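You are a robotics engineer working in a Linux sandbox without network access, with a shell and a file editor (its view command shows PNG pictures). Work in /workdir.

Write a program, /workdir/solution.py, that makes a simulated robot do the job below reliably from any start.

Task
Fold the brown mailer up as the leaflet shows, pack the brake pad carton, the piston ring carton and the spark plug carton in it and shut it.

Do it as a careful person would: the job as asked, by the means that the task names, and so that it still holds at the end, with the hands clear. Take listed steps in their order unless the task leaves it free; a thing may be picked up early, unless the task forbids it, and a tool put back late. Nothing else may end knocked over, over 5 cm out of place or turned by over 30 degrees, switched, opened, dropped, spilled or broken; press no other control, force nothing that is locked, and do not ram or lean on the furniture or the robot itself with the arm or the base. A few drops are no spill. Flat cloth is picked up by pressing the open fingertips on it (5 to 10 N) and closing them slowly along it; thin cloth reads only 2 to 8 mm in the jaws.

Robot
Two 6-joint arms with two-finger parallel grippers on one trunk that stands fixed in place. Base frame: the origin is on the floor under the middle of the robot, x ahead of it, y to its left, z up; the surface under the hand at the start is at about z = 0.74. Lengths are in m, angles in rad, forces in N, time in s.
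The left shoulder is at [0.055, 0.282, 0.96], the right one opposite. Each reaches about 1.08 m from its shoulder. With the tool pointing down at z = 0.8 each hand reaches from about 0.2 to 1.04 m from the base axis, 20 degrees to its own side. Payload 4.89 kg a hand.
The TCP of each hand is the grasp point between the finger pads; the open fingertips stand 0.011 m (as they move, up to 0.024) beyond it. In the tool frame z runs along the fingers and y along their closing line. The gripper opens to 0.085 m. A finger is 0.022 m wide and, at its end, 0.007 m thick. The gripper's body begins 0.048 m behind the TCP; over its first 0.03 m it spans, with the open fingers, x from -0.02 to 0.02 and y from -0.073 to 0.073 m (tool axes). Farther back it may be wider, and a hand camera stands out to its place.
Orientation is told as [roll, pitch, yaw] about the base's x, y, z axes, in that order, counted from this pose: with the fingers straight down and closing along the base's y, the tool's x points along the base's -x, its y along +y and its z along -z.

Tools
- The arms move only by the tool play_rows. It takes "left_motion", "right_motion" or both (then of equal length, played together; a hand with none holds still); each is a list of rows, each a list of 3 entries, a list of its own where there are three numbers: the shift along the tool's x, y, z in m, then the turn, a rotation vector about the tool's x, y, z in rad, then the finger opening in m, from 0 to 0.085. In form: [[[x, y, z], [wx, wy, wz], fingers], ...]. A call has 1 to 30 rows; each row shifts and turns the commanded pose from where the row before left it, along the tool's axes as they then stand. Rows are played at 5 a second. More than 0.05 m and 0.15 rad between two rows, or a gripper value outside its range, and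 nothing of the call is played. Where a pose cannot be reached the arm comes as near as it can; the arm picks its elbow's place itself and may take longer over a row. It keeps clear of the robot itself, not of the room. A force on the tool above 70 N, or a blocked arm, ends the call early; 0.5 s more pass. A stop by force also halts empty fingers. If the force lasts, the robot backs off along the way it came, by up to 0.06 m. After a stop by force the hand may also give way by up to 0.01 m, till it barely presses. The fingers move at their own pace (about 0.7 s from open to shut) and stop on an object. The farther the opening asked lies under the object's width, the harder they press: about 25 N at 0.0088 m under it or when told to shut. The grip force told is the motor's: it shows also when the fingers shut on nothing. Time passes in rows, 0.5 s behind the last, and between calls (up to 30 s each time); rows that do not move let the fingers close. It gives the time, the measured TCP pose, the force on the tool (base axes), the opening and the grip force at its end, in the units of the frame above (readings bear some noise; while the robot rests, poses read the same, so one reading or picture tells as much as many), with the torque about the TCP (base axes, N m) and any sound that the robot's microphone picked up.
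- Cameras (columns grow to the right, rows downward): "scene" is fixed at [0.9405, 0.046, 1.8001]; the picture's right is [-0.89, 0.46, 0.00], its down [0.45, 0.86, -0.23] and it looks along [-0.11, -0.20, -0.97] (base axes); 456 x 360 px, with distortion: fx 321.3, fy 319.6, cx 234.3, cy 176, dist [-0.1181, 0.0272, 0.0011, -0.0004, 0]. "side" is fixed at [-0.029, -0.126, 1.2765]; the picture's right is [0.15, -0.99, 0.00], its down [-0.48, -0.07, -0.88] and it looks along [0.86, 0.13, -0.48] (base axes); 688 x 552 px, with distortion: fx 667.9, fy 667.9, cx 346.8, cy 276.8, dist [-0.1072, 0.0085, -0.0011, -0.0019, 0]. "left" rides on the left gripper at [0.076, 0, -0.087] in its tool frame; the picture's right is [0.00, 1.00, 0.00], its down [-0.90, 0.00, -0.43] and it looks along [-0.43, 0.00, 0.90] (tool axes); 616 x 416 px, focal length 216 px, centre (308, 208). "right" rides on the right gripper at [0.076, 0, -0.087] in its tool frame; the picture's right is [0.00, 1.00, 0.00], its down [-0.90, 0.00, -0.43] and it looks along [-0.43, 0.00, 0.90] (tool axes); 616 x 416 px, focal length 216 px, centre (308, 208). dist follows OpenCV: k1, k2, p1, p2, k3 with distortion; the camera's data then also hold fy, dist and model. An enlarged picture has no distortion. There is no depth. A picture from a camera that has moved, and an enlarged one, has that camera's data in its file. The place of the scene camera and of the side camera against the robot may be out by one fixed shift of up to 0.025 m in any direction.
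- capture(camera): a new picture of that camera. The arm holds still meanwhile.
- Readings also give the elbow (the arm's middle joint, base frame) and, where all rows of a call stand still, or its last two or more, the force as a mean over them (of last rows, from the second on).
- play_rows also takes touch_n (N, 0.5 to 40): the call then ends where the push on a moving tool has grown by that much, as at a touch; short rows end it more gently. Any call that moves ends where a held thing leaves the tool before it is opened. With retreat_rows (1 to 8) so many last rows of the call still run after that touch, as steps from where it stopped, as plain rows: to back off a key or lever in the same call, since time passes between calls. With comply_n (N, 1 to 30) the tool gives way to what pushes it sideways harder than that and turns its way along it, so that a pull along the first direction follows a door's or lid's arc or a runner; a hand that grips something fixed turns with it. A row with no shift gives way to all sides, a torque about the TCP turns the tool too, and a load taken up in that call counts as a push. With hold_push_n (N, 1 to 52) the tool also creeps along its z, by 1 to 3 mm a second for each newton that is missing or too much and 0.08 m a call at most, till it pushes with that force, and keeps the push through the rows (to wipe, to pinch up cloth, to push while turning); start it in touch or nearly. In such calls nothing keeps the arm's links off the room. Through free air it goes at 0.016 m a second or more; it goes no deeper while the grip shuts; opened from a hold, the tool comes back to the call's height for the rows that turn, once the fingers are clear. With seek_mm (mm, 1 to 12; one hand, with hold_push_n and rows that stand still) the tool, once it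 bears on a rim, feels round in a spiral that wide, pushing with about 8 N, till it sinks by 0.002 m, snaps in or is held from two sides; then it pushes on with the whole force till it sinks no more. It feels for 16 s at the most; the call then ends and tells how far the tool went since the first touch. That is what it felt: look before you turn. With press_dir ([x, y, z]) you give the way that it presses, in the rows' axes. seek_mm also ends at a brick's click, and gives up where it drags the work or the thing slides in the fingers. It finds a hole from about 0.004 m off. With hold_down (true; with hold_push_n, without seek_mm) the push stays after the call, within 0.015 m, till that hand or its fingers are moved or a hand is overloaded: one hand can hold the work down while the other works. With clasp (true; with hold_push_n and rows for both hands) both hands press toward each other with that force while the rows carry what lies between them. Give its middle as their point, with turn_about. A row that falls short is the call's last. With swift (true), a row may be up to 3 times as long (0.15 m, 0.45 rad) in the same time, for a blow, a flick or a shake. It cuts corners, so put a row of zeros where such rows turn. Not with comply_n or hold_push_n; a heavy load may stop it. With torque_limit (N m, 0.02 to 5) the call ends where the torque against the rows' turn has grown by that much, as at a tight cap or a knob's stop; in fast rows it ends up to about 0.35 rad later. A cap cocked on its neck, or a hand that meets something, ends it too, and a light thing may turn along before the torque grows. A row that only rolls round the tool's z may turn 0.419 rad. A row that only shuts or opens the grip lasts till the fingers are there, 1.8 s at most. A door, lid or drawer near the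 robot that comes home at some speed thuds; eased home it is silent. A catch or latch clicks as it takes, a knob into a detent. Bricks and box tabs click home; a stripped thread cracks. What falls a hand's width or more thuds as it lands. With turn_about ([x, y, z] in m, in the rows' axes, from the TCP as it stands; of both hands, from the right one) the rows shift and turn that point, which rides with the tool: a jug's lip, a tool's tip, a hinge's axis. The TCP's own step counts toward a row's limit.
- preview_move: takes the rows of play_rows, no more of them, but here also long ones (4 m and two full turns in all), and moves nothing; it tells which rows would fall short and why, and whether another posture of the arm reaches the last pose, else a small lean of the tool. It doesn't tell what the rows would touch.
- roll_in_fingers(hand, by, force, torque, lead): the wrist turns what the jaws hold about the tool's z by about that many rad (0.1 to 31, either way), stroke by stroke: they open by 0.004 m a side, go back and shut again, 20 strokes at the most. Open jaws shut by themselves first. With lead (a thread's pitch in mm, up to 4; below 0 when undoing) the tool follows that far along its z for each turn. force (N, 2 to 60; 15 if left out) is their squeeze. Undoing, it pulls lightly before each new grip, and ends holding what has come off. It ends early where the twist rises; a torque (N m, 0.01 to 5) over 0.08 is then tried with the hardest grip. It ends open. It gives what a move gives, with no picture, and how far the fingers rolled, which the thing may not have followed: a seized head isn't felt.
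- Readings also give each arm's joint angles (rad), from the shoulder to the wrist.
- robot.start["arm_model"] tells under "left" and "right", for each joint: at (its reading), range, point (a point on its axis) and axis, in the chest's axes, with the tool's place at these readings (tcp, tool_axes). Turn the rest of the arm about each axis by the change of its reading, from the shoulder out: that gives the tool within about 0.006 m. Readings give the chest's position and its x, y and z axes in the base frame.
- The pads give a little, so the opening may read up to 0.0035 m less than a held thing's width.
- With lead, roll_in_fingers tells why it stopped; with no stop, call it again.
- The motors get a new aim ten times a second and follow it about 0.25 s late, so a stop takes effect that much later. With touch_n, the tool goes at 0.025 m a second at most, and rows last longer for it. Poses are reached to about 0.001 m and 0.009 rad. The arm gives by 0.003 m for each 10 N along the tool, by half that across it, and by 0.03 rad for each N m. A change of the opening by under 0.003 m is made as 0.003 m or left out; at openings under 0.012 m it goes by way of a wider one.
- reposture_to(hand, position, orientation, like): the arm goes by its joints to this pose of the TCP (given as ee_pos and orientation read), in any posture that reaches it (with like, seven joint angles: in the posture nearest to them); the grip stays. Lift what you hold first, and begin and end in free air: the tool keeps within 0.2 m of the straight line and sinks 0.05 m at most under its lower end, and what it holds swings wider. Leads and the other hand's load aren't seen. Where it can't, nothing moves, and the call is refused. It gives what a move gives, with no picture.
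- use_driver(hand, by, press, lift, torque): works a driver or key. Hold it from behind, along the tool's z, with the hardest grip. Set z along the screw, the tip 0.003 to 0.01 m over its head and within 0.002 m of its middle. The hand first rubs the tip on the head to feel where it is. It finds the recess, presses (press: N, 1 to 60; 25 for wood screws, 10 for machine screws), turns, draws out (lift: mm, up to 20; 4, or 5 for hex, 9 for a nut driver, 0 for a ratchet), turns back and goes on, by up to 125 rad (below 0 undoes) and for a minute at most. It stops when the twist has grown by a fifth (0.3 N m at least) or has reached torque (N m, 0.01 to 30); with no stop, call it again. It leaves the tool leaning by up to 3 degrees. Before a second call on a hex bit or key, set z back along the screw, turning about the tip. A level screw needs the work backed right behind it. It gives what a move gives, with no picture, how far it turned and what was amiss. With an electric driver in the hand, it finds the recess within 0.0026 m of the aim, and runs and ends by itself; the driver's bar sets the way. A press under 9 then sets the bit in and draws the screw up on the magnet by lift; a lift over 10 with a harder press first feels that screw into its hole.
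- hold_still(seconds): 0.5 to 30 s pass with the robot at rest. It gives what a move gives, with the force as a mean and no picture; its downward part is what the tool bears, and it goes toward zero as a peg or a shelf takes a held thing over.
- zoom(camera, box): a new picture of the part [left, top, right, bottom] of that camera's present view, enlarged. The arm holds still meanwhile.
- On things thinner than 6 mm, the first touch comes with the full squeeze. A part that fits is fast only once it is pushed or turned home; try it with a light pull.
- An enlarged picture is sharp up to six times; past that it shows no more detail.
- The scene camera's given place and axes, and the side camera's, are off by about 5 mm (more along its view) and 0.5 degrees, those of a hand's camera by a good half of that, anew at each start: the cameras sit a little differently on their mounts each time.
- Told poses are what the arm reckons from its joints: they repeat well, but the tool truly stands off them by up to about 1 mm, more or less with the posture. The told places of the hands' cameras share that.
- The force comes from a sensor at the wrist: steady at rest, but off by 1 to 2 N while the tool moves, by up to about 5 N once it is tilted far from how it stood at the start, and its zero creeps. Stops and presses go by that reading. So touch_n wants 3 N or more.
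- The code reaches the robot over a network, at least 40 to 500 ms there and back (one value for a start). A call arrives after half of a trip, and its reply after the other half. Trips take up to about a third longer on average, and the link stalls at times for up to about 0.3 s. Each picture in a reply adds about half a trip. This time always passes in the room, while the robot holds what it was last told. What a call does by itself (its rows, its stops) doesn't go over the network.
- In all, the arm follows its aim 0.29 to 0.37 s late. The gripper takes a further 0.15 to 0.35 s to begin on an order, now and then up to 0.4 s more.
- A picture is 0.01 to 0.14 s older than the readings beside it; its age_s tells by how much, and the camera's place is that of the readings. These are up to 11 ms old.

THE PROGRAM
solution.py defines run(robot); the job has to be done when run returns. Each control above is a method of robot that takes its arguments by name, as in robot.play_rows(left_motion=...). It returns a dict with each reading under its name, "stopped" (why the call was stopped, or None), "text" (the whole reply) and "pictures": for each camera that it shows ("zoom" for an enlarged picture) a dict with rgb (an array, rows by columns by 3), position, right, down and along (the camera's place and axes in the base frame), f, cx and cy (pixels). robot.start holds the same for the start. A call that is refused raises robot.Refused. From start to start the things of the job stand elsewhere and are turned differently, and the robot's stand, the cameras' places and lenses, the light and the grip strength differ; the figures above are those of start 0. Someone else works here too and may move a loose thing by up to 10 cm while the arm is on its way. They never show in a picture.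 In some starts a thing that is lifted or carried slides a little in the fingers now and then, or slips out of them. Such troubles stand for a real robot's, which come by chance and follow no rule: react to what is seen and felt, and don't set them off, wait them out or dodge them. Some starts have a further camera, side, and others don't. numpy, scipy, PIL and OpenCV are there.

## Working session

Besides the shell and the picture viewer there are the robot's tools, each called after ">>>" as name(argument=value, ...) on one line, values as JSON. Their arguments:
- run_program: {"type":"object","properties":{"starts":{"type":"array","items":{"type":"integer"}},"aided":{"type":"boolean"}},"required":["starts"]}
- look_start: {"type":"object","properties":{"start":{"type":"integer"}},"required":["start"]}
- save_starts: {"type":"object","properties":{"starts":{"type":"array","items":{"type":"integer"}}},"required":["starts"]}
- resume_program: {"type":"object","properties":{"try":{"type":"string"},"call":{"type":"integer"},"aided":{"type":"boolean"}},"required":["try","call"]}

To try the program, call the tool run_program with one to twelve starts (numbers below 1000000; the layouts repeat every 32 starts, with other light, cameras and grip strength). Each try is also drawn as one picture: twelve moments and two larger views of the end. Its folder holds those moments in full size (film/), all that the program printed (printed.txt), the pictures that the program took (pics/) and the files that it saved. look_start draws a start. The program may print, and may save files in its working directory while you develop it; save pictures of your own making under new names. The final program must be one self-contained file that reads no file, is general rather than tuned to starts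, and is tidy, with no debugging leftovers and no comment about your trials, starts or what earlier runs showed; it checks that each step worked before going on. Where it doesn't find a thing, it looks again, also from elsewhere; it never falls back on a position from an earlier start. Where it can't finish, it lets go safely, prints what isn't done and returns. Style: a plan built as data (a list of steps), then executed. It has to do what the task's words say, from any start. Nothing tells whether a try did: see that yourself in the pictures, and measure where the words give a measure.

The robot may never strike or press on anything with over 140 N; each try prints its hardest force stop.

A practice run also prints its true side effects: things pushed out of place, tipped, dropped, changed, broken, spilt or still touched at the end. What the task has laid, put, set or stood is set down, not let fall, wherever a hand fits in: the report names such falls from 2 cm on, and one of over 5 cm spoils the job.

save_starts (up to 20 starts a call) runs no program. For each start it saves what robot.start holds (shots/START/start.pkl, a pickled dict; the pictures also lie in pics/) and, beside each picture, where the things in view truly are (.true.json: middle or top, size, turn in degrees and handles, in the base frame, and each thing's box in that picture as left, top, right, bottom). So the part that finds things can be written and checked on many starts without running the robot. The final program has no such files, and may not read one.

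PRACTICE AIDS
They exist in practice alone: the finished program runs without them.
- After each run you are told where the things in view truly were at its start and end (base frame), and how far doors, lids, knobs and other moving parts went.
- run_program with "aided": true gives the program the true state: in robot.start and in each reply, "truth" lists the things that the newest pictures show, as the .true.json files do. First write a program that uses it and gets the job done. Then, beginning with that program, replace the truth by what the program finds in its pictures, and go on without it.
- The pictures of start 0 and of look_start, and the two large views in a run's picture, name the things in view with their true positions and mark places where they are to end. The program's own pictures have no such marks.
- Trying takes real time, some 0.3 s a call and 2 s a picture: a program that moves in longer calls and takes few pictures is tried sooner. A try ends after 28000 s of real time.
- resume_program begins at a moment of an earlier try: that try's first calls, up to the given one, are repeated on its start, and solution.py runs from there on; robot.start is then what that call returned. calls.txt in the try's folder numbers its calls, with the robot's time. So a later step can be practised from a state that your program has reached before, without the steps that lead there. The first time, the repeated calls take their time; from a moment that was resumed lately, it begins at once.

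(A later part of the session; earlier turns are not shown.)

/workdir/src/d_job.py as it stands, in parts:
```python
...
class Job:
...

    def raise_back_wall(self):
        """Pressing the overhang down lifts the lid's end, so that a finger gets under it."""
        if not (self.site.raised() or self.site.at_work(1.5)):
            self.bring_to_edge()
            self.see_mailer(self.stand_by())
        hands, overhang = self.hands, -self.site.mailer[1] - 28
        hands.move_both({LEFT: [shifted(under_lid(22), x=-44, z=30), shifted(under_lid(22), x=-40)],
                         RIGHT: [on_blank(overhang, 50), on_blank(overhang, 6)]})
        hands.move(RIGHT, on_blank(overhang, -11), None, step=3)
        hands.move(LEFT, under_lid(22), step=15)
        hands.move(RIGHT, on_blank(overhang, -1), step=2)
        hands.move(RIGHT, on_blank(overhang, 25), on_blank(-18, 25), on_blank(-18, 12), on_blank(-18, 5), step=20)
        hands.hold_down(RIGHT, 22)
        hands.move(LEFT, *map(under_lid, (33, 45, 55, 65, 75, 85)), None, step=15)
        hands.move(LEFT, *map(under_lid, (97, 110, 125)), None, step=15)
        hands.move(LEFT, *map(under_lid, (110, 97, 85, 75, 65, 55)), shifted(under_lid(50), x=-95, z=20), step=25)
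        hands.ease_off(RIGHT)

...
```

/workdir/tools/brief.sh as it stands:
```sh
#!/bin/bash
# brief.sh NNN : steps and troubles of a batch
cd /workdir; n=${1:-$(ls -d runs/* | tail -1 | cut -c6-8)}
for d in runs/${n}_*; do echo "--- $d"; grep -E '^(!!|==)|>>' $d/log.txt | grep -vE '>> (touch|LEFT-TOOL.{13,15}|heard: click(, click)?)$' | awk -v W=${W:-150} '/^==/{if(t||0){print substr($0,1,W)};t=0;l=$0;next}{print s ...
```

>>> run_program(starts=[37,45,49,50,51,54,55,56], aided=true)

```text
start 37: the program ran to its end; ended at 1054 s after 598 calls; force stops 0; side effects: none; picture: runs/064_start37/film.png
truly, at the start (base frame, m): brown mailer middle [0.751, 0.013, 0.741], turned -20.0 degrees; brake pad carton middle [0.46, 0.119, 0.751], turned 93.0 degrees; brown mailer inside top [0.752, 0.017, 0.743], turned -20.0 degrees; piston ring carton middle [0.601, 0.266, 0.749], turned 61.0 degrees; spark plug carton middle [0.884, -0.31, 0.752], turned 70.0 degrees; brown mailer left lid wing middle [0.711, 0.21, 0.741], turned to 0.0 degrees (shut 90.0, open 0.0); brown mailer tuck flap middle [0.838, 0.247, 0.741], turned to -0.0 degrees (shut 90.0, open 0.0); brown mailer left back ear middle [0.667, 0.134, 0.741], turned to 0.0 degrees (shut 90.0, open 0.0); brown mailer lid middle [0.81, 0.172, 0.741], turned to -0.0 degrees (shut 90.0, open 0.0); brown mailer back wall middle [0.781, 0.093, 0.741], turned to -0.0 degrees (shut 90.0, open 0.0); brown mailer left inner wall middle [0.578, 0.077, 0.741], turned to 0.0 degrees (shut 90.0, open 0.0); brown mailer left wall top middle [0.606, 0.067, 0.741], turned to 0.0 degrees (shut 90.0, open 0.0); brown mailer left outer wall middle [0.634, 0.056, 0.741], turned to -0.0 degrees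 (shut 90.0, open 0.0); brown mailer left front ear middle [0.608, -0.024, 0.741], turned to -0.0 degrees (shut 90.0, open 0.0); brown mailer right lid wing middle [0.91, 0.136, 0.741], turned to 0.0 degrees (shut 90.0, open 0.0); brown mailer front wall middle [0.721, -0.067, 0.741], turned to 0.0 degrees (shut 90.0, open 0.0)
truly, at the end (base frame, m): brown mailer middle [0.603, -0.069, 0.742], turned -43.0 degrees; brake pad carton middle [0.502, 0.212, 0.751], turned -135.0 degrees; brown mailer inside top [0.605, -0.066, 0.743], turned -43.0 degrees; piston ring carton middle [0.601, 0.266, 0.749], turned 61.0 degrees; spark plug carton middle [0.943, -0.302, 0.752], turned 45.0 degrees; brown mailer left back ear middle [0.57, 0.075, 0.742], turned to 0.0 degrees (shut 90.0, open 0.0); brown mailer left outer wall middle [0.51, 0.016, 0.742], turned to -0.0 degrees (shut 90.0, open 0.0); brown mailer left wall top middle [0.488, 0.036, 0.742], turned to 0.1 degrees (shut 90.0, open 0.0); brown mailer left inner wall middle [0.467, 0.056, 0.742], turned to -0.0 degrees (shut 90.0, open 0.0); brown mailer back wall middle [0.66, -0.006, 0.742], turned to 0.0 degrees (shut 90.0, open 0.0); brown mailer left lid wing middle [0.64, 0.129, 0.742], turned to 0.0 degrees (shut 90.0, open 0.0); brown mailer left front ear middle [0.457, -0.049, 0.742], turned to 0.0 degrees (shut 90.0, open 0.0); brown mailer lid middle [0.717, 0.056, 0.742], turned to -0.0 degrees (shut 90.0, open 0.0); brown mailer right outer wall middle [0.695, -0.153, 0.742], turned to 0.0 degrees (shut 90.0, open 0.0); brown mailer front wall middle [0.545, -0.132, 0.741], turned to -0.0 degrees (shut 90.0, open 0.0); brown mailer right wall top middle [0.717, -0.174, 0.742], turned to 0.1 degrees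 (shut 90.0, open 0.0)
truly, parts that move: brown mailer left lid wing turns from 90 (shut) to 0 (open) degrees: 0 at the start, 0 to 0 on the way, 0 at the end; brown mailer tuck flap turns from 90 (shut) to 0 (open) degrees: -0 at the start, -0 to -0 on the way, -0 at the end; brown mailer left back ear turns from 90 (shut) to 0 (open) degrees: 0 at the start, 0 to 0.4 on the way, 0 at the end; brown mailer lid turns from 90 (shut) to 0 (open) degrees: -0 at the start, -0 to -0 on the way, -0 at the end; brown mailer back wall turns from 90 (shut) to 0 (open) degrees: -0 at the start, -0 to -0 on the way, 0 at the end; brown mailer left inner wall turns from 90 (shut) to 0 (open) degrees: 0 at the start, 0 to 0 on the way, -0 at the end; brown mailer left wall top turns from 90 (shut) to 0 (open) degrees: 0 at the start, 0 to 0.1 on the way, 0.1 at the end; brown mailer left outer wall turns from 90 (shut) to 0 (open) degrees: -0 at the start, -0 to -0 on the way, -0 at the end
Stopped: the mailer does not come to lie at the table's edge.
Not done: slide the mailer to the table's edge; raise the back wall; crease the back wall; raise the front wall; fold in the right ears; fold in the left ears; roll the left wall over and lock it; roll the right wall over and lock it; pack the piston ring carton; pack the brake pad carton; pack the spark plug carton; fold the lid's right wing; fold the lid's left wing; fold the tuck flap; shut the lid.

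start 45: the program ran to its end; ended at 1265 s after 598 calls; force stops 0; side effects: none; picture: runs/064_start45/film.png
truly, at the start (base frame, m): brown mailer middle [0.77, -0.047, 0.741], turned -45.0 degrees; brake pad carton middle [0.56, 0.174, 0.751], turned -88.0 degrees; brown mailer inside top [0.773, -0.044, 0.743], turned -45.0 degrees; piston ring carton middle [0.737, 0.234, 0.749], turned 24.0 degrees; spark plug carton middle [0.96, -0.347, 0.752], turned -93.0 degrees; brown mailer front wall middle [0.71, -0.107, 0.741], turned to 0.0 degrees (shut 90.0, open 0.0); brown mailer right front ear middle [0.796, -0.192, 0.741], turned to -0.0 degrees (shut 90.0, open 0.0); brown mailer left inner wall middle [0.64, 0.084, 0.741], turned to 0.0 degrees (shut 90.0, open 0.0); brown mailer left front ear middle [0.625, -0.021, 0.741], turned to -0.0 degrees (shut 90.0, open 0.0); brown mailer right outer wall middle [0.859, -0.135, 0.741], turned to -0.0 degrees (shut 90.0, open 0.0); brown mailer right wall top middle [0.88, -0.157, 0.741], turned to 0.0 degrees (shut 90.0, open 0.0); brown mailer right inner wall middle [0.9, -0.177, 0.741], turned to 0.0 degrees (shut 90.0, open 0.0); brown mailer left wall top middle [0.661, 0.063, 0.741], turned to 0.0 degrees (shut 90.0, open 0.0); brown mailer left outer wall middle [0.682, 0.042, 0.741], turned to -0.0 degrees (shut 90.0, open 0.0); brown mailer left back ear middle [0.745, 0.098, 0.741], turned to 0.0 degrees (shut 90.0, open 0.0); brown mailer right back ear middle [0.915, -0.073, 0.741], turned to 0.0 degrees (shut 90.0, open 0.0)
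truly, at the end (base frame, m): brown mailer middle [0.602, -0.067, 0.742], turned -42.0 degrees; brake pad carton middle [0.521, 0.228, 0.751], turned 45.0 degrees; brown mailer inside top [0.605, -0.064, 0.743], turned -42.0 degrees; piston ring carton middle [0.734, 0.296, 0.749], turned 135.0 degrees; spark plug carton middle [0.96, -0.347, 0.752], turned -93.0 degrees; brown mailer left back ear middle [0.569, 0.077, 0.742], turned to 0.0 degrees (shut 90.0, open 0.0); brown mailer left outer wall middle [0.509, 0.017, 0.742], turned to -0.0 degrees (shut 90.0, open 0.0); brown mailer left wall top middle [0.487, 0.037, 0.742], turned to 0.1 degrees (shut 90.0, open 0.0); brown mailer left inner wall middle [0.465, 0.057, 0.742], turned to 0.0 degrees (shut 90.0, open 0.0); brown mailer back wall middle [0.659, -0.003, 0.742], turned to -0.0 degrees (shut 90.0, open 0.0); brown mailer left lid wing middle [0.638, 0.131, 0.742], turned to 0.1 degrees (shut 90.0, open 0.0); brown mailer left front ear middle [0.456, -0.048, 0.742], turned to 0.0 degrees (shut 90.0, open 0.0); brown mailer lid middle [0.716, 0.059, 0.742], turned to 0.0 degrees (shut 90.0, open 0.0); brown mailer right outer wall middle [0.695, -0.151, 0.742], turned to -0.0 degrees (shut 90.0, open 0.0); brown mailer front wall middle [0.545, -0.13, 0.742], turned to -0.0 degrees (shut 90.0, open 0.0); brown mailer right wall top middle [0.717, -0.171, 0.742], turned to 0.2 degrees (shut 90.0, open 0.0)
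truly, parts that move: brown mailer front wall turns from 90 (shut) to 0 (open) degrees: 0 at the start, 0 to 0 on the way, -0 at the end; brown mailer right front ear turns from 90 (shut) to 0 (open) degrees: -0 at the start, -0 to 0.7 on the way, 0.1 at the end; brown mailer left inner wall turns from 90 (shut) to 0 (open) degrees: 0 at the start, 0 to 0 on the way, 0 at the end; brown mailer left front ear turns from 90 (shut) to 0 (open) degrees: -0 at the start, -0 to -0 on the way, 0 at the end; brown mailer right outer wall turns from 90 (shut) to 0 (open) degrees: -0 at the start, -0 to -0 on the way, -0 at the end; brown mailer right wall top turns from 90 (shut) to 0 (open) degrees: 0 at the start, 0 to 0.2 on the way, 0.2 at the end; brown mailer right inner wall turns from 90 (shut) to 0 (open) degrees: 0 at the start, 0 to 0 on the way, -0 at the end; brown mailer left wall top turns from 90 (shut) to 0 (open) degrees: 0 at the start, 0 to 0.1 on the way, 0.1 at the end
Stopped: the mailer does not come to lie at the table's edge.
Not done: slide the mailer to the table's edge; raise the back wall; crease the back wall; raise the front wall; fold in the right ears; fold in the left ears; roll the left wall over and lock it; roll the right wall over and lock it; pack the piston ring carton; pack the brake pad carton; pack the spark plug carton; fold the lid's right wing; fold the lid's left wing; fold the tuck flap; shut the lid.

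start 49: the program ran to its end; ended at 1094 s after 598 calls; force stops 0; side effects: none; picture: runs/064_start49/film.png
truly, at the start (base frame, m): brown mailer middle [0.723, -0.031, 0.741], turned -60.0 degrees; brake pad carton middle [0.573, 0.202, 0.751], turned 34.0 degrees; brown mailer inside top [0.726, -0.029, 0.743], turned -60.0 degrees; piston ring carton middle [0.697, 0.23, 0.749], turned 75.0 degrees; spark plug carton middle [1.019, -0.336, 0.752], turned -136.0 degrees; brown mailer left inner wall middle [0.631, 0.129, 0.741], turned to 0.0 degrees (shut 90.0, open 0.0); brown mailer left wall top middle [0.646, 0.103, 0.741], turned to 0.0 degrees (shut 90.0, open 0.0); brown mailer right front ear middle [0.71, -0.178, 0.741], turned to -0.0 degrees (shut 90.0, open 0.0); brown mailer left back ear middle [0.736, 0.116, 0.741], turned to 0.0 degrees (shut 90.0, open 0.0); brown mailer left outer wall middle [0.661, 0.077, 0.741], turned to -0.0 degrees (shut 90.0, open 0.0); brown mailer right inner wall middle [0.815, -0.191, 0.741], turned to 0.0 degrees (shut 90.0, open 0.0); brown mailer right wall top middle [0.8, -0.165, 0.741], turned to 0.0 degrees (shut 90.0, open 0.0); brown mailer left lid wing middle [0.818, 0.146, 0.741], turned to 0.0 degrees (shut 90.0, open 0.0); brown mailer left front ear middle [0.59, 0.032, 0.741], turned to -0.0 degrees (shut 90.0, open 0.0); brown mailer right outer wall middle [0.785, -0.14, 0.741], turned to -0.0 degrees (shut 90.0, open 0.0); brown mailer front wall middle [0.649, -0.074, 0.741], turned to 0.0 degrees (shut 90.0, open 0.0)
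truly, at the end (base frame, m): brown mailer middle [0.603, -0.07, 0.742], turned -43.0 degrees; brake pad carton middle [0.574, 0.247, 0.751], turned 45.0 degrees; brown mailer inside top [0.606, -0.067, 0.743], turned -43.0 degrees; piston ring carton middle [0.732, 0.3, 0.749], turned 135.0 degrees; spark plug carton middle [1.019, -0.336, 0.752], turned -136.0 degrees; brown mailer left back ear middle [0.571, 0.074, 0.742], turned to 0.0 degrees (shut 90.0, open 0.0); brown mailer left outer wall middle [0.511, 0.014, 0.742], turned to -0.0 degrees (shut 90.0, open 0.0); brown mailer left wall top middle [0.489, 0.035, 0.742], turned to 0.1 degrees (shut 90.0, open 0.0); brown mailer left inner wall middle [0.467, 0.054, 0.742], turned to 0.0 degrees (shut 90.0, open 0.0); brown mailer back wall middle [0.661, -0.007, 0.742], turned to 0.0 degrees (shut 90.0, open 0.0); brown mailer left lid wing middle [0.64, 0.128, 0.742], turned to 0.0 degrees (shut 90.0, open 0.0); brown mailer left front ear middle [0.457, -0.05, 0.742], turned to 0.0 degrees (shut 90.0, open 0.0); brown mailer lid middle [0.717, 0.055, 0.742], turned to -0.0 degrees (shut 90.0, open 0.0); brown mailer right outer wall middle [0.695, -0.155, 0.742], turned to 0.0 degrees (shut 90.0, open 0.0); brown mailer front wall middle [0.545, -0.133, 0.741], turned to -0.0 degrees (shut 90.0, open 0.0); brown mailer right wall top middle [0.717, -0.175, 0.742], turned to 0.1 degrees (shut 90.0, open 0.0)
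truly, parts that move: brown mailer left inner wall turns from 90 (shut) to 0 (open) degrees: 0 at the start, 0 to 0 on the way, 0 at the end; brown mailer left wall top turns from 90 (shut) to 0 (open) degrees: 0 at the start, 0 to 0.1 on the way, 0.1 at the end; brown mailer right front ear turns from 90 (shut) to 0 (open) degrees: -0 at the start, -0 to 0.4 on the way, 0.1 at the end; brown mailer left back ear turns from 90 (shut) to 0 (open) degrees: 0 at the start, 0 to 0.4 on the way, 0 at the end; brown mailer left outer wall turns from 90 (shut) to 0 (open) degrees: -0 at the start, -0 to -0 on the way, -0 at the end; brown mailer right inner wall turns from 90 (shut) to 0 (open) degrees: 0 at the start, 0 to 0 on the way, -0 at the end; brown mailer right wall top turns from 90 (shut) to 0 (open) degrees: 0 at the start, 0 to 0.1 on the way, 0.1 at the end; brown mailer left lid wing turns from 90 (shut) to 0 (open) degrees: 0 at the start, 0 to 0 on the way, 0 at the end
Stopped: the mailer does not come to lie at the table's edge.
Not done: slide the mailer to the table's edge; raise the back wall; crease the back wall; raise the front wall; fold in the right ears; fold in the left ears; roll the left wall over and lock it; roll the right wall over and lock it; pack the piston ring carton; pack the brake pad carton; pack the spark plug carton; fold the lid's right wing; fold the lid's left wing; fold the tuck flap; shut the lid.

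start 50: the program ran to its end; ended at 1045 s after 601 calls; force stops 0; side effects: none; picture: runs/064_start50/film.png
truly, at the start (base frame, m): brown mailer middle [0.706, 0.006, 0.741], turned -63.0 degrees; brake pad carton middle [0.686, 0.256, 0.751], turned 76.0 degrees; brown mailer inside top [0.71, 0.008, 0.743], turned -63.0 degrees; piston ring carton middle [0.462, 0.069, 0.749], turned -90.0 degrees; spark plug carton middle [0.822, -0.309, 0.752], turned -52.0 degrees; brown mailer right front ear middle [0.686, -0.14, 0.741], turned to -0.0 degrees (shut 90.0, open 0.0); brown mailer right inner wall middle [0.79, -0.158, 0.741], turned to 0.0 degrees (shut 90.0, open 0.0); brown mailer right wall top middle [0.777, -0.132, 0.741], turned to 0.0 degrees (shut 90.0, open 0.0); brown mailer right outer wall middle [0.763, -0.105, 0.741], turned to -0.0 degrees (shut 90.0, open 0.0); brown mailer left inner wall middle [0.622, 0.17, 0.741], turned to 0.0 degrees (shut 90.0, open 0.0); brown mailer front wall middle [0.63, -0.033, 0.741], turned to 0.0 degrees (shut 90.0, open 0.0); brown mailer left wall top middle [0.636, 0.144, 0.741], turned to 0.0 degrees (shut 90.0, open 0.0); brown mailer left front ear middle [0.576, 0.075, 0.741], turned to -0.0 degrees (shut 90.0, open 0.0); brown mailer left outer wall middle [0.649, 0.117, 0.741], turned to -0.0 degrees (shut 90.0, open 0.0); brown mailer right back ear middle [0.836, -0.063, 0.741], turned to 0.0 degrees (shut 90.0, open 0.0); brown mailer left back ear middle [0.726, 0.152, 0.741], turned to 0.0 degrees (shut 90.0, open 0.0)
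truly, at the end (base frame, m): brown mailer middle [0.604, -0.07, 0.742], turned -43.0 degrees; brake pad carton middle [0.769, 0.299, 0.751], turned 45.0 degrees; brown mailer inside top [0.607, -0.067, 0.743], turned -43.0 degrees; piston ring carton middle [0.539, 0.246, 0.749], turned 45.0 degrees; spark plug carton middle [0.892, -0.391, 0.752], turned -135.0 degrees; brown mailer left back ear middle [0.572, 0.074, 0.742], turned to 0.1 degrees (shut 90.0, open 0.0); brown mailer left outer wall middle [0.512, 0.015, 0.741], turned to -0.0 degrees (shut 90.0, open 0.0); brown mailer left wall top middle [0.49, 0.035, 0.742], turned to 0.1 degrees (shut 90.0, open 0.0); brown mailer left inner wall middle [0.468, 0.055, 0.742], turned to 0.0 degrees (shut 90.0, open 0.0); brown mailer back wall middle [0.662, -0.007, 0.742], turned to 0.0 degrees (shut 90.0, open 0.0); brown mailer left lid wing middle [0.641, 0.128, 0.742], turned to 0.0 degrees (shut 90.0, open 0.0); brown mailer left front ear middle [0.458, -0.05, 0.742], turned to 0.0 degrees (shut 90.0, open 0.0); brown mailer lid middle [0.718, 0.055, 0.742], turned to -0.0 degrees (shut 90.0, open 0.0); brown mailer right outer wall middle [0.696, -0.154, 0.742], turned to 0.0 degrees (shut 90.0, open 0.0); brown mailer front wall middle [0.546, -0.133, 0.741], turned to -0.0 degrees (shut 90.0, open 0.0); brown mailer right wall top middle [0.718, -0.175, 0.742], turned to 0.1 degrees (shut 90.0, open 0.0)
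truly, parts that move: brown mailer right front ear turns from 90 (shut) to 0 (open) degrees: -0 at the start, -0 to 0.5 on the way, 0.2 at the end; brown mailer right inner wall turns from 90 (shut) to 0 (open) degrees: 0 at the start, 0 to 0 on the way, 0 at the end; brown mailer right wall top turns from 90 (shut) to 0 (open) degrees: 0 at the start, 0 to 0.1 on the way, 0.1 at the end; brown mailer right outer wall turns from 90 (shut) to 0 (open) degrees: -0 at the start, -0 to -0 on the way, 0 at the end; brown mailer left inner wall turns from 90 (shut) to 0 (open) degrees: 0 at the start, 0 to 0 on the way, 0 at the end; brown mailer front wall turns from 90 (shut) to 0 (open) degrees: 0 at the start, 0 to 0 on the way, -0 at the end; brown mailer left wall top turns from 90 (shut) to 0 (open) degrees: 0 at the start, 0 to 0.1 on the way, 0.1 at the end; brown mailer left front ear turns from 90 (shut) to 0 (open) degrees: -0 at the start, -0 to -0 on the way, 0 at the end
Stopped: the mailer does not come to lie at the table's edge.
Not done: slide the mailer to the table's edge; raise the back wall; crease the back wall; raise the front wall; fold in the right ears; fold in the left ears; roll the left wall over and lock it; roll the right wall over and lock it; pack the piston ring carton; pack the brake pad carton; pack the spark plug carton; fold the lid's right wing; fold the lid's left wing; fold the tuck flap; shut the lid.

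start 51: the program ran to its end; ended at 668 s after 321 calls; force stops 0; side effects: none; picture: runs/064_start51/film.png
truly, at the start (base frame, m): brown mailer middle [0.636, -0.118, 0.741], turned -60.0 degrees; brake pad carton middle [0.674, 0.156, 0.751], turned -73.0 degrees; brown mailer inside top [0.639, -0.116, 0.743], turned -60.0 degrees; piston ring carton middle [0.534, 0.149, 0.749], turned -15.0 degrees; spark plug carton middle [0.851, -0.278, 0.752], turned 121.0 degrees; brown mailer left back ear middle [0.647, 0.028, 0.741], turned to 0.0 degrees (shut 90.0, open 0.0); brown mailer left lid wing middle [0.729, 0.06, 0.741], turned to 0.0 degrees (shut 90.0, open 0.0); brown mailer left inner wall middle [0.542, 0.04, 0.741], turned to 0.0 degrees (shut 90.0, open 0.0); brown mailer right front ear middle [0.624, -0.265, 0.741], turned to -0.0 degrees (shut 90.0, open 0.0); brown mailer left wall top middle [0.557, 0.015, 0.741], turned to 0.0 degrees (shut 90.0, open 0.0); brown mailer right inner wall middle [0.729, -0.277, 0.741], turned to 0.0 degrees (shut 90.0, open 0.0); brown mailer right wall top middle [0.714, -0.252, 0.741], turned to 0.0 degrees (shut 90.0, open 0.0); brown mailer left outer wall middle [0.572, -0.011, 0.741], turned to -0.0 degrees (shut 90.0, open 0.0); brown mailer right outer wall middle [0.699, -0.226, 0.741], turned to -0.0 degrees (shut 90.0, open 0.0); brown mailer lid middle [0.782, -0.033, 0.741], turned to -0.0 degrees (shut 90.0, open 0.0); brown mailer back wall middle [0.709, -0.075, 0.741], turned to -0.0 degrees (shut 90.0, open 0.0)
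truly, at the end (base frame, m): brown mailer middle [0.579, -0.209, 0.742], turned -47.0 degrees; brake pad carton middle [0.663, 0.189, 0.751], turned 45.0 degrees; brown mailer inside top [0.582, -0.207, 0.743], turned -47.0 degrees; piston ring carton middle [0.534, 0.149, 0.749], turned -15.0 degrees; spark plug carton middle [0.851, -0.278, 0.752], turned 121.0 degrees; brown mailer left inner wall middle [0.454, -0.074, 0.742], turned to 0.0 degrees (shut 90.0, open 0.0); brown mailer right back ear middle [0.723, -0.241, 0.742], turned to 0.2 degrees (shut 90.0, open 0.0); brown mailer right inner wall middle [0.703, -0.345, 0.742], turned to 0.0 degrees (shut 90.0, open 0.0); brown mailer right wall top middle [0.684, -0.323, 0.742], turned to 0.1 degrees (shut 90.0, open 0.0); brown mailer left wall top middle [0.474, -0.095, 0.742], turned to 0.1 degrees (shut 90.0, open 0.0); brown mailer right outer wall middle [0.663, -0.301, 0.742], turned to 0.0 degrees (shut 90.0, open 0.0); brown mailer left back ear middle [0.559, -0.063, 0.742], turned to 0.1 degrees (shut 90.0, open 0.0); brown mailer right lid wing middle [0.777, -0.172, 0.742], turned to 0.1 degrees (shut 90.0, open 0.0); brown mailer left outer wall middle [0.494, -0.117, 0.742], turned to 0.0 degrees (shut 90.0, open 0.0); brown mailer left lid wing middle [0.633, -0.015, 0.742], turned to -0.1 degrees (shut 90.0, open 0.0); brown mailer left front ear middle [0.435, -0.178, 0.742], turned to 0.4 degrees (shut 90.0, open 0.0)
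truly, parts that move: brown mailer left back ear turns from 90 (shut) to 0 (open) degrees: 0 at the start, 0 to 0.2 on the way, 0.1 at the end; brown mailer left lid wing turns from 90 (shut) to 0 (open) degrees: 0 at the start, -0.1 to 8.9 on the way, -0.1 at the end; brown mailer left inner wall turns from 90 (shut) to 0 (open) degrees: 0 at the start, 0 to 0.1 on the way, 0 at the end; brown mailer right front ear turns from 90 (shut) to 0 (open) degrees: -0 at the start, -0 to 1.3 on the way, 1.1 at the end; brown mailer left wall top turns from 90 (shut) to 0 (open) degrees: 0 at the start, 0 to 0.1 on the way, 0.1 at the end; brown mailer right inner wall turns from 90 (shut) to 0 (open) degrees: 0 at the start, 0 to 0 on the way, 0 at the end; brown mailer right wall top turns from 90 (shut) to 0 (open) degrees: 0 at the start, 0 to 0.1 on the way, 0.1 at the end; brown mailer left outer wall turns from 90 (shut) to 0 (open) degrees: -0 at the start, -0 to 0.3 on the way, 0 at the end
Stopped: the back panel does not stand as it should.
Not done: raise the back wall; crease the back wall; raise the front wall; fold in the right ears; fold in the left ears; roll the left wall over and lock it; roll the right wall over and lock it; pack the piston ring carton; pack the brake pad carton; pack the spark plug carton; fold the lid's right wing; fold the lid's left wing; fold the tuck flap; shut the lid.

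start 54: the program ran to its end; ended at 1143 s after 597 calls; force stops 0; side effects: none; picture: runs/064_start54/film.png
truly, at the start (base frame, m): brown mailer middle [0.679, -0.148, 0.741], turned -27.0 degrees; brake pad carton middle [0.477, 0.059, 0.751], turned -153.0 degrees; brown mailer inside top [0.681, -0.145, 0.743], turned -27.0 degrees; piston ring carton middle [0.642, 0.142, 0.749], turned -135.0 degrees; spark plug carton middle [0.945, -0.365, 0.752], turned -11.0 degrees; brown mailer left lid wing middle [0.661, 0.052, 0.741], turned to 0.0 degrees (shut 90.0, open 0.0); brown mailer left back ear middle [0.609, -0.019, 0.741], turned to 0.0 degrees (shut 90.0, open 0.0); brown mailer left inner wall middle [0.515, -0.066, 0.741], turned to 0.0 degrees (shut 90.0, open 0.0); brown mailer left wall top middle [0.541, -0.079, 0.741], turned to 0.0 degrees (shut 90.0, open 0.0); brown mailer left outer wall middle [0.567, -0.093, 0.741], turned to -0.0 degrees (shut 90.0, open 0.0); brown mailer lid middle [0.755, 0.003, 0.741], turned to -0.0 degrees (shut 90.0, open 0.0); brown mailer front wall middle [0.641, -0.225, 0.741], turned to 0.0 degrees (shut 90.0, open 0.0); brown mailer tuck flap middle [0.791, 0.075, 0.741], turned to -0.0 degrees (shut 90.0, open 0.0); brown mailer right front ear middle [0.75, -0.278, 0.741], turned to -0.0 degrees (shut 90.0, open 0.0); brown mailer back wall middle [0.718, -0.072, 0.741], turned to -0.0 degrees (shut 90.0, open 0.0); brown mailer left front ear middle [0.533, -0.17, 0.741], turned to -0.0 degrees (shut 90.0, open 0.0)
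truly, at the end (base frame, m): brown mailer middle [0.6, -0.208, 0.742], turned -43.0 degrees; brake pad carton middle [0.477, 0.059, 0.751], turned -153.0 degrees; brown mailer inside top [0.603, -0.205, 0.743], turned -43.0 degrees; piston ring carton middle [0.61, 0.176, 0.749], turned -45.0 degrees; spark plug carton middle [0.945, -0.365, 0.752], turned -11.0 degrees; brown mailer left back ear middle [0.568, -0.064, 0.742], turned to 0.0 degrees (shut 90.0, open 0.0); brown mailer left outer wall middle [0.508, -0.123, 0.742], turned to -0.0 degrees (shut 90.0, open 0.0); brown mailer left wall top middle [0.486, -0.103, 0.742], turned to 0.1 degrees (shut 90.0, open 0.0); brown mailer left inner wall middle [0.465, -0.083, 0.742], turned to -0.0 degrees (shut 90.0, open 0.0); brown mailer back wall middle [0.658, -0.145, 0.742], turned to -0.0 degrees (shut 90.0, open 0.0); brown mailer left lid wing middle [0.638, -0.01, 0.742], turned to 0.0 degrees (shut 90.0, open 0.0); brown mailer left front ear middle [0.454, -0.188, 0.742], turned to 0.0 degrees (shut 90.0, open 0.0); brown mailer lid middle [0.715, -0.083, 0.741], turned to 0.0 degrees (shut 90.0, open 0.0); brown mailer right outer wall middle [0.692, -0.292, 0.742], turned to 0.0 degrees (shut 90.0, open 0.0); brown mailer front wall middle [0.543, -0.271, 0.741], turned to -0.0 degrees (shut 90.0, open 0.0); brown mailer right wall top middle [0.714, -0.313, 0.742], turned to 0.1 degrees (shut 90.0, open 0.0)
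truly, parts that move: brown mailer left lid wing turns from 90 (shut) to 0 (open) degrees: 0 at the start, 0 to 0 on the way, 0 at the end; brown mailer left back ear turns from 90 (shut) to 0 (open) degrees: 0 at the start, 0 to 0.4 on the way, 0 at the end; brown mailer left inner wall turns from 90 (shut) to 0 (open) degrees: 0 at the start, 0 to 0 on the way, -0 at the end; brown mailer left wall top turns from 90 (shut) to 0 (open) degrees: 0 at the start, 0 to 0.1 on the way, 0.1 at the end; brown mailer left outer wall turns from 90 (shut) to 0 (open) degrees: -0 at the start, -0 to -0 on the way, -0 at the end; brown mailer lid turns from 90 (shut) to 0 (open) degrees: -0 at the start, -0 to -0 on the way, 0 at the end; brown mailer front wall turns from 90 (shut) to 0 (open) degrees: 0 at the start, 0 to 0 on the way, -0 at the end; brown mailer tuck flap turns from 90 (shut) to 0 (open) degrees: -0 at the start, -0 to -0 on the way, -0 at the end
Stopped: the mailer does not come to lie at the table's edge.
Not done: slide the mailer to the table's edge; raise the back wall; crease the back wall; raise the front wall; fold in the right ears; fold in the left ears; roll the left wall over and lock it; roll the right wall over and lock it; pack the piston ring carton; pack the brake pad carton; pack the spark plug carton; fold the lid's right wing; fold the lid's left wing; fold the tuck flap; shut the lid.

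start 55: the program ran to its end; ended at 394 s after 208 calls; force stops 0; side effects: none; picture: runs/064_start55/film.png
truly, at the start (base frame, m): brown mailer middle [0.818, -0.208, 0.741], turned -10.0 degrees; brake pad carton middle [0.595, 0.133, 0.751], turned -74.0 degrees; brown mailer inside top [0.818, -0.204, 0.743], turned -10.0 degrees; piston ring carton middle [0.734, 0.152, 0.749], turned -159.0 degrees; spark plug carton middle [0.974, -0.409, 0.752], turned 27.0 degrees; brown mailer left front ear middle [0.685, -0.271, 0.741], turned to -0.0 degrees (shut 90.0, open 0.0); brown mailer left inner wall middle [0.636, -0.177, 0.741], turned to 0.0 degrees (shut 90.0, open 0.0); brown mailer left wall top middle [0.665, -0.182, 0.741], turned to 0.0 degrees (shut 90.0, open 0.0); brown mailer left lid wing middle [0.741, -0.022, 0.741], turned to 0.0 degrees (shut 90.0, open 0.0); brown mailer left outer wall middle [0.695, -0.187, 0.741], turned to -0.0 degrees (shut 90.0, open 0.0); brown mailer left back ear middle [0.713, -0.105, 0.741], turned to 0.0 degrees (shut 90.0, open 0.0); brown mailer front wall middle [0.804, -0.292, 0.741], turned to 0.0 degrees (shut 90.0, open 0.0); brown mailer tuck flap middle [0.859, 0.038, 0.741], turned to -0.0 degrees (shut 90.0, open 0.0); brown mailer lid middle [0.846, -0.041, 0.741], turned to -0.0 degrees (shut 90.0, open 0.0)
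truly, at the end (base frame, m): brown mailer middle [0.62, -0.092, 0.742], turned -47.0 degrees; brake pad carton middle [0.753, 0.283, 0.751], turned 45.0 degrees; brown mailer inside top [0.623, -0.089, 0.743], turned -47.0 degrees; piston ring carton middle [0.858, 0.21, 0.749], turned -46.0 degrees; spark plug carton middle [0.974, -0.409, 0.752], turned 27.0 degrees; brown mailer left inner wall middle [0.494, 0.043, 0.742], turned to 0.0 degrees (shut 90.0, open 0.0); brown mailer right inner wall middle [0.745, -0.227, 0.742], turned to -0.0 degrees (shut 90.0, open 0.0); brown mailer right wall top middle [0.725, -0.205, 0.742], turned to 0.3 degrees (shut 90.0, open 0.0); brown mailer left wall top middle [0.514, 0.021, 0.742], turned to 0.0 degrees (shut 90.0, open 0.0); brown mailer right back ear middle [0.764, -0.123, 0.742], turned to 0.1 degrees (shut 90.0, open 0.0); brown mailer left back ear middle [0.599, 0.054, 0.742], turned to 0.0 degrees (shut 90.0, open 0.0); brown mailer right outer wall middle [0.705, -0.183, 0.742], turned to 0.1 degrees (shut 90.0, open 0.0); brown mailer left outer wall middle [0.535, 0.0, 0.742], turned to 0.0 degrees (shut 90.0, open 0.0); brown mailer left lid wing middle [0.676, 0.099, 0.755], turned to 40.4 degrees (shut 90.0, open 0.0); brown mailer right lid wing middle [0.818, -0.053, 0.742], turned to -0.1 degrees (shut 90.0, open 0.0); brown mailer left front ear middle [0.476, -0.061, 0.742], turned to 0.1 degrees (shut 90.0, open 0.0)
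truly, parts that move: brown mailer left front ear turns from 90 (shut) to 0 (open) degrees: -0 at the start, -0 to 0.1 on the way, 0.1 at the end; brown mailer left inner wall turns from 90 (shut) to 0 (open) degrees: 0 at the start, 0 to 0.1 on the way, 0 at the end; brown mailer left wall top turns from 90 (shut) to 0 (open) degrees: 0 at the start, 0 to 0 on the way, 0 at the end; brown mailer left lid wing turns from 90 (shut) to 0 (open) degrees: 0 at the start, 0 to 54.5 on the way, 40.4 at the end; brown mailer left outer wall turns from 90 (shut) to 0 (open) degrees: -0 at the start, -0.1 to -0 on the way, 0 at the end; brown mailer left back ear turns from 90 (shut) to 0 (open) degrees: 0 at the start, 0 to 0.2 on the way, 0 at the end; brown mailer front wall turns from 90 (shut) to 0 (open) degrees: 0 at the start, -3.9 to 1.4 on the way, 0.7 at the end; brown mailer tuck flap turns from 90 (shut) to 0 (open) degrees: -0 at the start, -0 to -0 on the way, -0 at the end
Stopped: the back panel does not stand as it should.
Not done: raise the back wall; crease the back wall; raise the front wall; fold in the right ears; fold in the left ears; roll the left wall over and lock it; roll the right wall over and lock it; pack the piston ring carton; pack the brake pad carton; pack the spark plug carton; fold the lid's right wing; fold the lid's left wing; fold the tuck flap; shut the lid.

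start 56: the program ran to its end; ended at 889 s after 431 calls; force stops 0; side effects: none; picture: runs/064_start56/film.png
truly, at the start (base frame, m): brown mailer middle [0.814, -0.081, 0.741], turned 83.0 degrees; brake pad carton middle [0.495, 0.121, 0.751], turned 143.0 degrees; brown mailer inside top [0.81, -0.081, 0.743], turned 83.0 degrees; piston ring carton middle [0.684, 0.25, 0.749], turned -18.0 degrees; spark plug carton middle [0.928, -0.304, 0.752], turned -104.0 degrees; brown mailer left inner wall middle [0.792, -0.264, 0.741], turned to 0.0 degrees (shut 90.0, open 0.0); brown mailer left back ear middle [0.716, -0.192, 0.741], turned to 0.0 degrees (shut 90.0, open 0.0); brown mailer left wall top middle [0.795, -0.235, 0.741], turned to 0.0 degrees (shut 90.0, open 0.0); brown mailer left lid wing middle [0.631, -0.167, 0.741], turned to 0.0 degrees (shut 90.0, open 0.0); brown mailer left outer wall middle [0.799, -0.206, 0.741], turned to -0.0 degrees (shut 90.0, open 0.0); brown mailer right lid wing middle [0.656, 0.044, 0.741], turned to 0.0 degrees (shut 90.0, open 0.0); brown mailer left front ear middle [0.883, -0.211, 0.741], turned to -0.0 degrees (shut 90.0, open 0.0); brown mailer back wall middle [0.729, -0.071, 0.741], turned to -0.0 degrees (shut 90.0, open 0.0); brown mailer lid middle [0.645, -0.061, 0.741], turned to -0.0 degrees (shut 90.0, open 0.0); brown mailer tuck flap middle [0.566, -0.052, 0.741], turned to -0.0 degrees (shut 90.0, open 0.0); brown mailer right back ear middle [0.744, 0.049, 0.741], turned to 0.0 degrees (shut 90.0, open 0.0)
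truly, at the end (base frame, m): brown mailer middle [0.627, -0.176, 0.742], turned -49.0 degrees; brake pad carton middle [0.503, 0.212, 0.751], turned -135.0 degrees; brown mailer inside top [0.63, -0.173, 0.743], turned -49.0 degrees; piston ring carton middle [0.684, 0.25, 0.749], turned -18.0 degrees; spark plug carton middle [0.928, -0.304, 0.752], turned -104.0 degrees; brown mailer left inner wall middle [0.506, -0.037, 0.742], turned to -0.0 degrees (shut 90.0, open 0.0); brown mailer right inner wall middle [0.748, -0.315, 0.742], turned to 0.0 degrees (shut 90.0, open 0.0); brown mailer right wall top middle [0.729, -0.293, 0.742], turned to 0.2 degrees (shut 90.0, open 0.0); brown mailer left wall top middle [0.526, -0.059, 0.742], turned to 0.1 degrees (shut 90.0, open 0.0); brown mailer right back ear middle [0.77, -0.212, 0.743], turned to 0.0 degrees (shut 90.0, open 0.0); brown mailer left back ear middle [0.611, -0.029, 0.743], turned to -0.0 degrees (shut 90.0, open 0.0); brown mailer right outer wall middle [0.709, -0.27, 0.742], turned to 0.4 degrees (shut 90.0, open 0.0); brown mailer left outer wall middle [0.545, -0.081, 0.742], turned to 0.0 degrees (shut 90.0, open 0.0); brown mailer right lid wing middle [0.826, -0.144, 0.747], turned to -0.0 degrees (shut 90.0, open 0.0); brown mailer left lid wing middle [0.689, 0.012, 0.76], turned to 42.6 degrees (shut 90.0, open 0.0); brown mailer left front ear middle [0.484, -0.14, 0.742], turned to 0.1 degrees (shut 90.0, open 0.0)
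truly, parts that move: brown mailer left inner wall turns from 90 (shut) to 0 (open) degrees: 0 at the start, 0 to 0 on the way, -0 at the end; brown mailer left back ear turns from 90 (shut) to 0 (open) degrees: 0 at the start, 0 to 0.4 on the way, -0 at the end; brown mailer left wall top turns from 90 (shut) to 0 (open) degrees: 0 at the start, 0 to 0.1 on the way, 0.1 at the end; brown mailer left lid wing turns from 90 (shut) to 0 (open) degrees: 0 at the start, 0 to 51.9 on the way, 42.6 at the end; brown mailer left outer wall turns from 90 (shut) to 0 (open) degrees: -0 at the start, -0 to 0.1 on the way, 0 at the end; brown mailer right lid wing turns from 90 (shut) to 0 (open) degrees: 0 at the start, 0 to 0 on the way, -0 at the end; brown mailer left front ear turns from 90 (shut) to 0 (open) degrees: -0 at the start, -0 to 0.1 on the way, 0.1 at the end; brown mailer back wall turns from 90 (shut) to 0 (open) degrees: -0 at the start, -0.3 to 13.2 on the way, 2.9 at the end
Stopped: the back panel does not stand as it should.
Not done: raise the back wall; crease the back wall; raise the front wall; fold in the right ears; fold in the left ears; roll the left wall over and lock it; roll the right wall over and lock it; pack the piston ring carton; pack the brake pad carton; pack the spark plug carton; fold the lid's right wing; fold the lid's left wing; fold the tuck flap; shut the lid.
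```

```bash
cd /workdir && tools/brief.sh
```

```text
--- runs/064_start37
!! Trouble the mailer does not come to lie at the table's edge
!! Trouble the mailer does not come to lie at the table's edge
!! Trouble the mailer does not come to lie at the table's edge
!! Trouble the mailer does not come to lie at the table's edge
== 1 slide the mailer to the table's edge #7-597 t1051 @1,0,-0
== 1 slide the mailer to the table's edge #7-597 t1051 @1,0,-0
--- runs/064_start45
!! Trouble the mailer does not come to lie at the table's edge
!! Trouble the mailer does not come to lie at the table's edge
!! Trouble the mailer does not come to lie at the table's edge
!! Trouble the mailer does not come to lie at the table's edge
== 1 slide the mailer to the table's edge #7-597 t1259 @-0,1,0
== 1 slide the mailer to the table's edge #7-597 t1259 @-0,1,0
--- runs/064_start49
!! Trouble the mailer does not come to lie at the table's edge
!! Trouble the mailer does not come to lie at the table's edge
!! Trouble the mailer does not come to lie at the table's edge
!! Trouble the mailer does not come to lie at the table's edge
== 1 slide the mailer to the table's edge #7-597 t1090 @1,1,-1
== 1 slide the mailer to the table's edge #7-597 t1090 @1,1,-1
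--- runs/064_start50
!! Trouble the mailer does not come to lie at the table's edge
!! Trouble the mailer does not come to lie at the table's edge
!! Trouble the mailer does not come to lie at the table's edge
!! Trouble the mailer does not come to lie at the table's edge
== 1 slide the mailer to the table's edge #7-600 t1042 @1,1,-0
== 1 slide the mailer to the table's edge #7-600 t1042 @1,1,-0
--- runs/064_start51
!! Trouble the back panel does not stand as it should
!! Trouble the mailer does not come to lie at the table's edge
!! Trouble the back panel does not stand as it should
!! Trouble the back panel does not stand as it should
== 2 raise the back wall #47-319 t662 @-1,0,0
== 2 raise the back wall #47-319 t662 @-1,0,0
--- runs/064_start54
!! Trouble the mailer does not come to lie at the table's edge
!! Trouble the mailer does not come to lie at the table's edge
!! Trouble the mailer does not come to lie at the table's edge
!! Trouble the mailer does not come to lie at the table's edge
== 1 slide the mailer to the table's edge #7-596 t1139 @-0,-1,-0
== 1 slide the mailer to the table's edge #7-596 t1139 @-0,-1,-0
--- runs/064_start55
!! Trouble the back panel does not stand as it should
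!! Trouble the back panel does not stand as it should
!! Trouble the back panel does not stand as it should
!! Trouble the back panel does not stand as it should
== 2 raise the back wall #73-206 t390 Lid=3 LW=40 @0,0,0
== 2 raise the back wall #73-206 t390 Lid=3 LW=40 @0,0,0
--- runs/064_start56
!! Trouble the mailer does not come to lie at the table's edge
!! Trouble the mailer does not come to lie at the table's edge
== 1 slide the mailer to the table's edge #7-347 t685 @-0,-1,0
!! Trouble the back panel does not stand as it should
!! Trouble the back panel does not stand as it should
!! Trouble the back panel does not stand as it should
!! Trouble the back panel does not stand as it should
== 2 raise the back wall #347-429 t882 B=3 LW=43 @-0,-1,0
== 2 raise the back wall #347-429 t882 B=3 LW=43 @-0,-1,0
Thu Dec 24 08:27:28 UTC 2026
```

```bash
cd /workdir && grep -E "slide|see#" runs/064_start37/log.txt | sed -e 's/ g0.0//g' | cut -c1-150 | head -34; echo; for s in 55 56 51; do echo "--- $s"; awk '/^== *1 /{p=1;next} p' runs/064_start$s/log.txt | sed -e 's/ g[0-9.]*//g' -e 's/_back_wall//' | cut -c1-150 | head -12; done
```

```text
  see#20 err -0.7,0.1,-0.5 -> 504
  see#33 err -0.9,0.1,-0.5 -> 500
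#34 slide L 169,225,50.2 F0,-0,0 R 572,256,50.9 F0,0,-1 | 
  see#36 err -0.7,-0.0,-0.6 -> 275
#37 slide L 169,224,28.5 F-1,-0,-0 R 571,256,29.3 F0,-0,0 | 
#38 slide L 169,225,-0.4 F-1,-0,2 ERR-0,0,8 |  >> touch
#39 slide R 572,255,-0.5 F1,0,1 ERR-0,0,8 |  >> touch
#40 slide L 195,229,-0.2 F-1,-0,0 R 547,250,0.2 F0,-0,-0 | 
#41 slide L 162,137,-0.1 F-1,0,-0 R 489,9,-0.6 F1,2,3 | @-108,-127,-22
#42 slide L 156,138,55.0 F-1,0,-0 R 494,7,53.5 F0,0,-0 | 
  see#45 err -0.7,0.4,-0.1 -> 412
#46 slide L 134,142,49.8 F-0,-0,0 R 517,16,48.3 F1,0,-0 | 
  see#48 err -0.6,0.7,-0.1 -> 224
#49 slide L 134,142,28.6 F0,-1,-0 R 517,17,26.1 F0,-0,-1 | 
#50 slide L 134,142,-0.3 F-1,-0,2 ERR0,-1,8 |  >> touch
#51 slide R 516,17,-0.7 F0,0,1 ERR-0,-0,7 |  >> touch
#52 slide L 159,138,0.1 F-0,-0,-0 R 491,23,0.4 F1,0,0 | 
#53 slide L 161,137,-0.1 F-2,1,-1 R 490,9,-0.1 F1,-0,-0 | @-0,-3,1
#54 slide L 157,138,55.0 F-1,-0,0 R 494,9,55.1 F-0,-0,-1 | 
  see#57 err -0.6,-0.1,-0.5 -> 414
#58 slide L 132,138,49.9 F-0,0,-0 R 516,17,49.5 F-0,-0,0 | 
  see#60 err -0.5,0.2,-0.6 -> 223
#61 slide L 133,139,28.3 F-1,-0,0 R 517,17,27.5 F0,0,-0 | 
#62 slide L 132,139,-0.2 F-0,-0,1 ERR-0,-0,8 |  >> touch
#63 slide R 517,16,-0.6 F-0,0,1 ERR0,-0,7 |  >> touch
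#64 slide L 158,134,-0.2 F-1,0,0 R 491,21,-0.3 F1,-0,-0 | 
#65 slide L 161,137,0.0 F-0,-0,-0 R 489,9,-0.5 F0,0,-1 | 
#66 slide L 156,138,54.7 F0,-0,0 R 493,8,54.7 F0,0,-1 | 
  see#69 err -0.5,-0.1,0.3 -> 402
#70 slide L 133,138,50.4 F0,-0,0 R 516,15,49.8 F0,-0,-0 | 
  see#72 err -0.3,0.1,0.3 -> 223
#73 slide L 133,138,28.3 F-0,-0,0 R 515,15,27.2 F0,0,-0 | 
#74 slide L 133,138,-0.2 F-1,-0,2 ERR1,-1,8 |  >> touch
#75 slide R 516,15,-0.5 F0,0,1 ERR0,0,8 |  >> touch

--- 55
#74 raise L -151,178,38.7 F2,-1,-1 R 1,-96,13.1 F-2,1,1 | 
#75 raise R 2,-95,-3.4 F-2,1,2 | F=-3 @-0,-9,0z33 tilt24
#76 raise L -111,178,37.8 F2,-1,-1 | 
#77 raise R 1,-96,7.3 F-2,2,2 | @13,-16,-5
#78 raise R 1,-12,15.1 F-3,2,1 | 
#79 hold_down R 1,-12,11.3 F-3,1,21 ERR1,-0,-3 | F=-0
#80 raise L -73,77,94.1 F3,-2,-1 | 
#81 raise L -35,30,54.8 F2,-1,-1 | 
#82 raise L -181,141,100.9 F2,-2,-1 | 
#83 ease_off R 1,-12,23.9 F-2,1,1 ERR0,0,-7 | 
#84 stand_by L -215,60,128.9 F1,-0,-1 R 215,61,129.3 F-0,1,-0 | 
  see#86 err -0.2,0.1,-0.1 -> 426
--- 56
#348 raise L -150,178,38.4 F2,-1,-2 R -0,-95,13.3 F0,-1,2 | 
#349 raise R 0,-95,-3.0 F-0,-1,4 | F=-3 @0,-10,0z32 tilt23
#350 raise L -111,178,37.8 F1,-1,-3 | 
#351 raise R -0,-95,6.3 F1,-1,1 | @8,-14,-3z15 tilt11
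#352 raise R -0,-12,16.7 F2,-2,8 | F=-0 B=8 Lid=4 LW=9 @9,-14,-4z6 tilt4
#353 hold_down R -0,-12,11.5 F1,1,22 ERR-0,0,-3 | B=13 Lid=7 LW=14 @9,-14,-4
#354 raise L -73,77,94.8 F2,-1,-3 | B=1 LW=30
#355 raise L -35,29,56.5 F1,-0,-2 | 
#356 raise L -180,141,102.0 F2,-1,-3 | 
#357 ease_off R -1,-12,24.8 F1,-2,2 ERR-0,0,-6 | 
#358 stand_by L -215,60,130.2 F1,1,-1 R 216,60,129.4 F0,0,0 | 
  see#360 err -0.0,1.0,0.1 -> 329
--- 51
#48 raise L -152,178,37.8 F1,-1,1 R -0,-94,13.5 F-1,-0,0 | 
#49 raise R 0,-94,-2.9 F-2,-0,3 | F=-3 @-1,-9,0z31 tilt23
#50 raise L -112,178,37.4 F0,-1,0 | 
#51 raise R 0,-94,6.3 F-1,-0,-1 | @10,-15,-4z13 tilt11
#52 raise R 1,-11,15.7 F-2,-1,0 | @12,-14,-4z4 tilt2
#53 hold_down R 1,-11,12.0 F-2,1,21 ERR1,1,-2 | F=-0 @12,-14,-4
#54 raise L -73,78,93.7 F1,-0,2 | 
#55 raise L -36,30,55.0 F1,0,1 | 
#56 raise L -180,141,100.8 F1,-1,1 | 
#57 ease_off R 0,-11,24.1 F-1,-0,-1 ERR-0,-0,-8 | 
#58 stand_by L -215,60,129.8 F0,0,-0 R 216,60,129.8 F1,-0,-0 | 
  see#60 err 0.9,0.5,-0.3 -> 437
```

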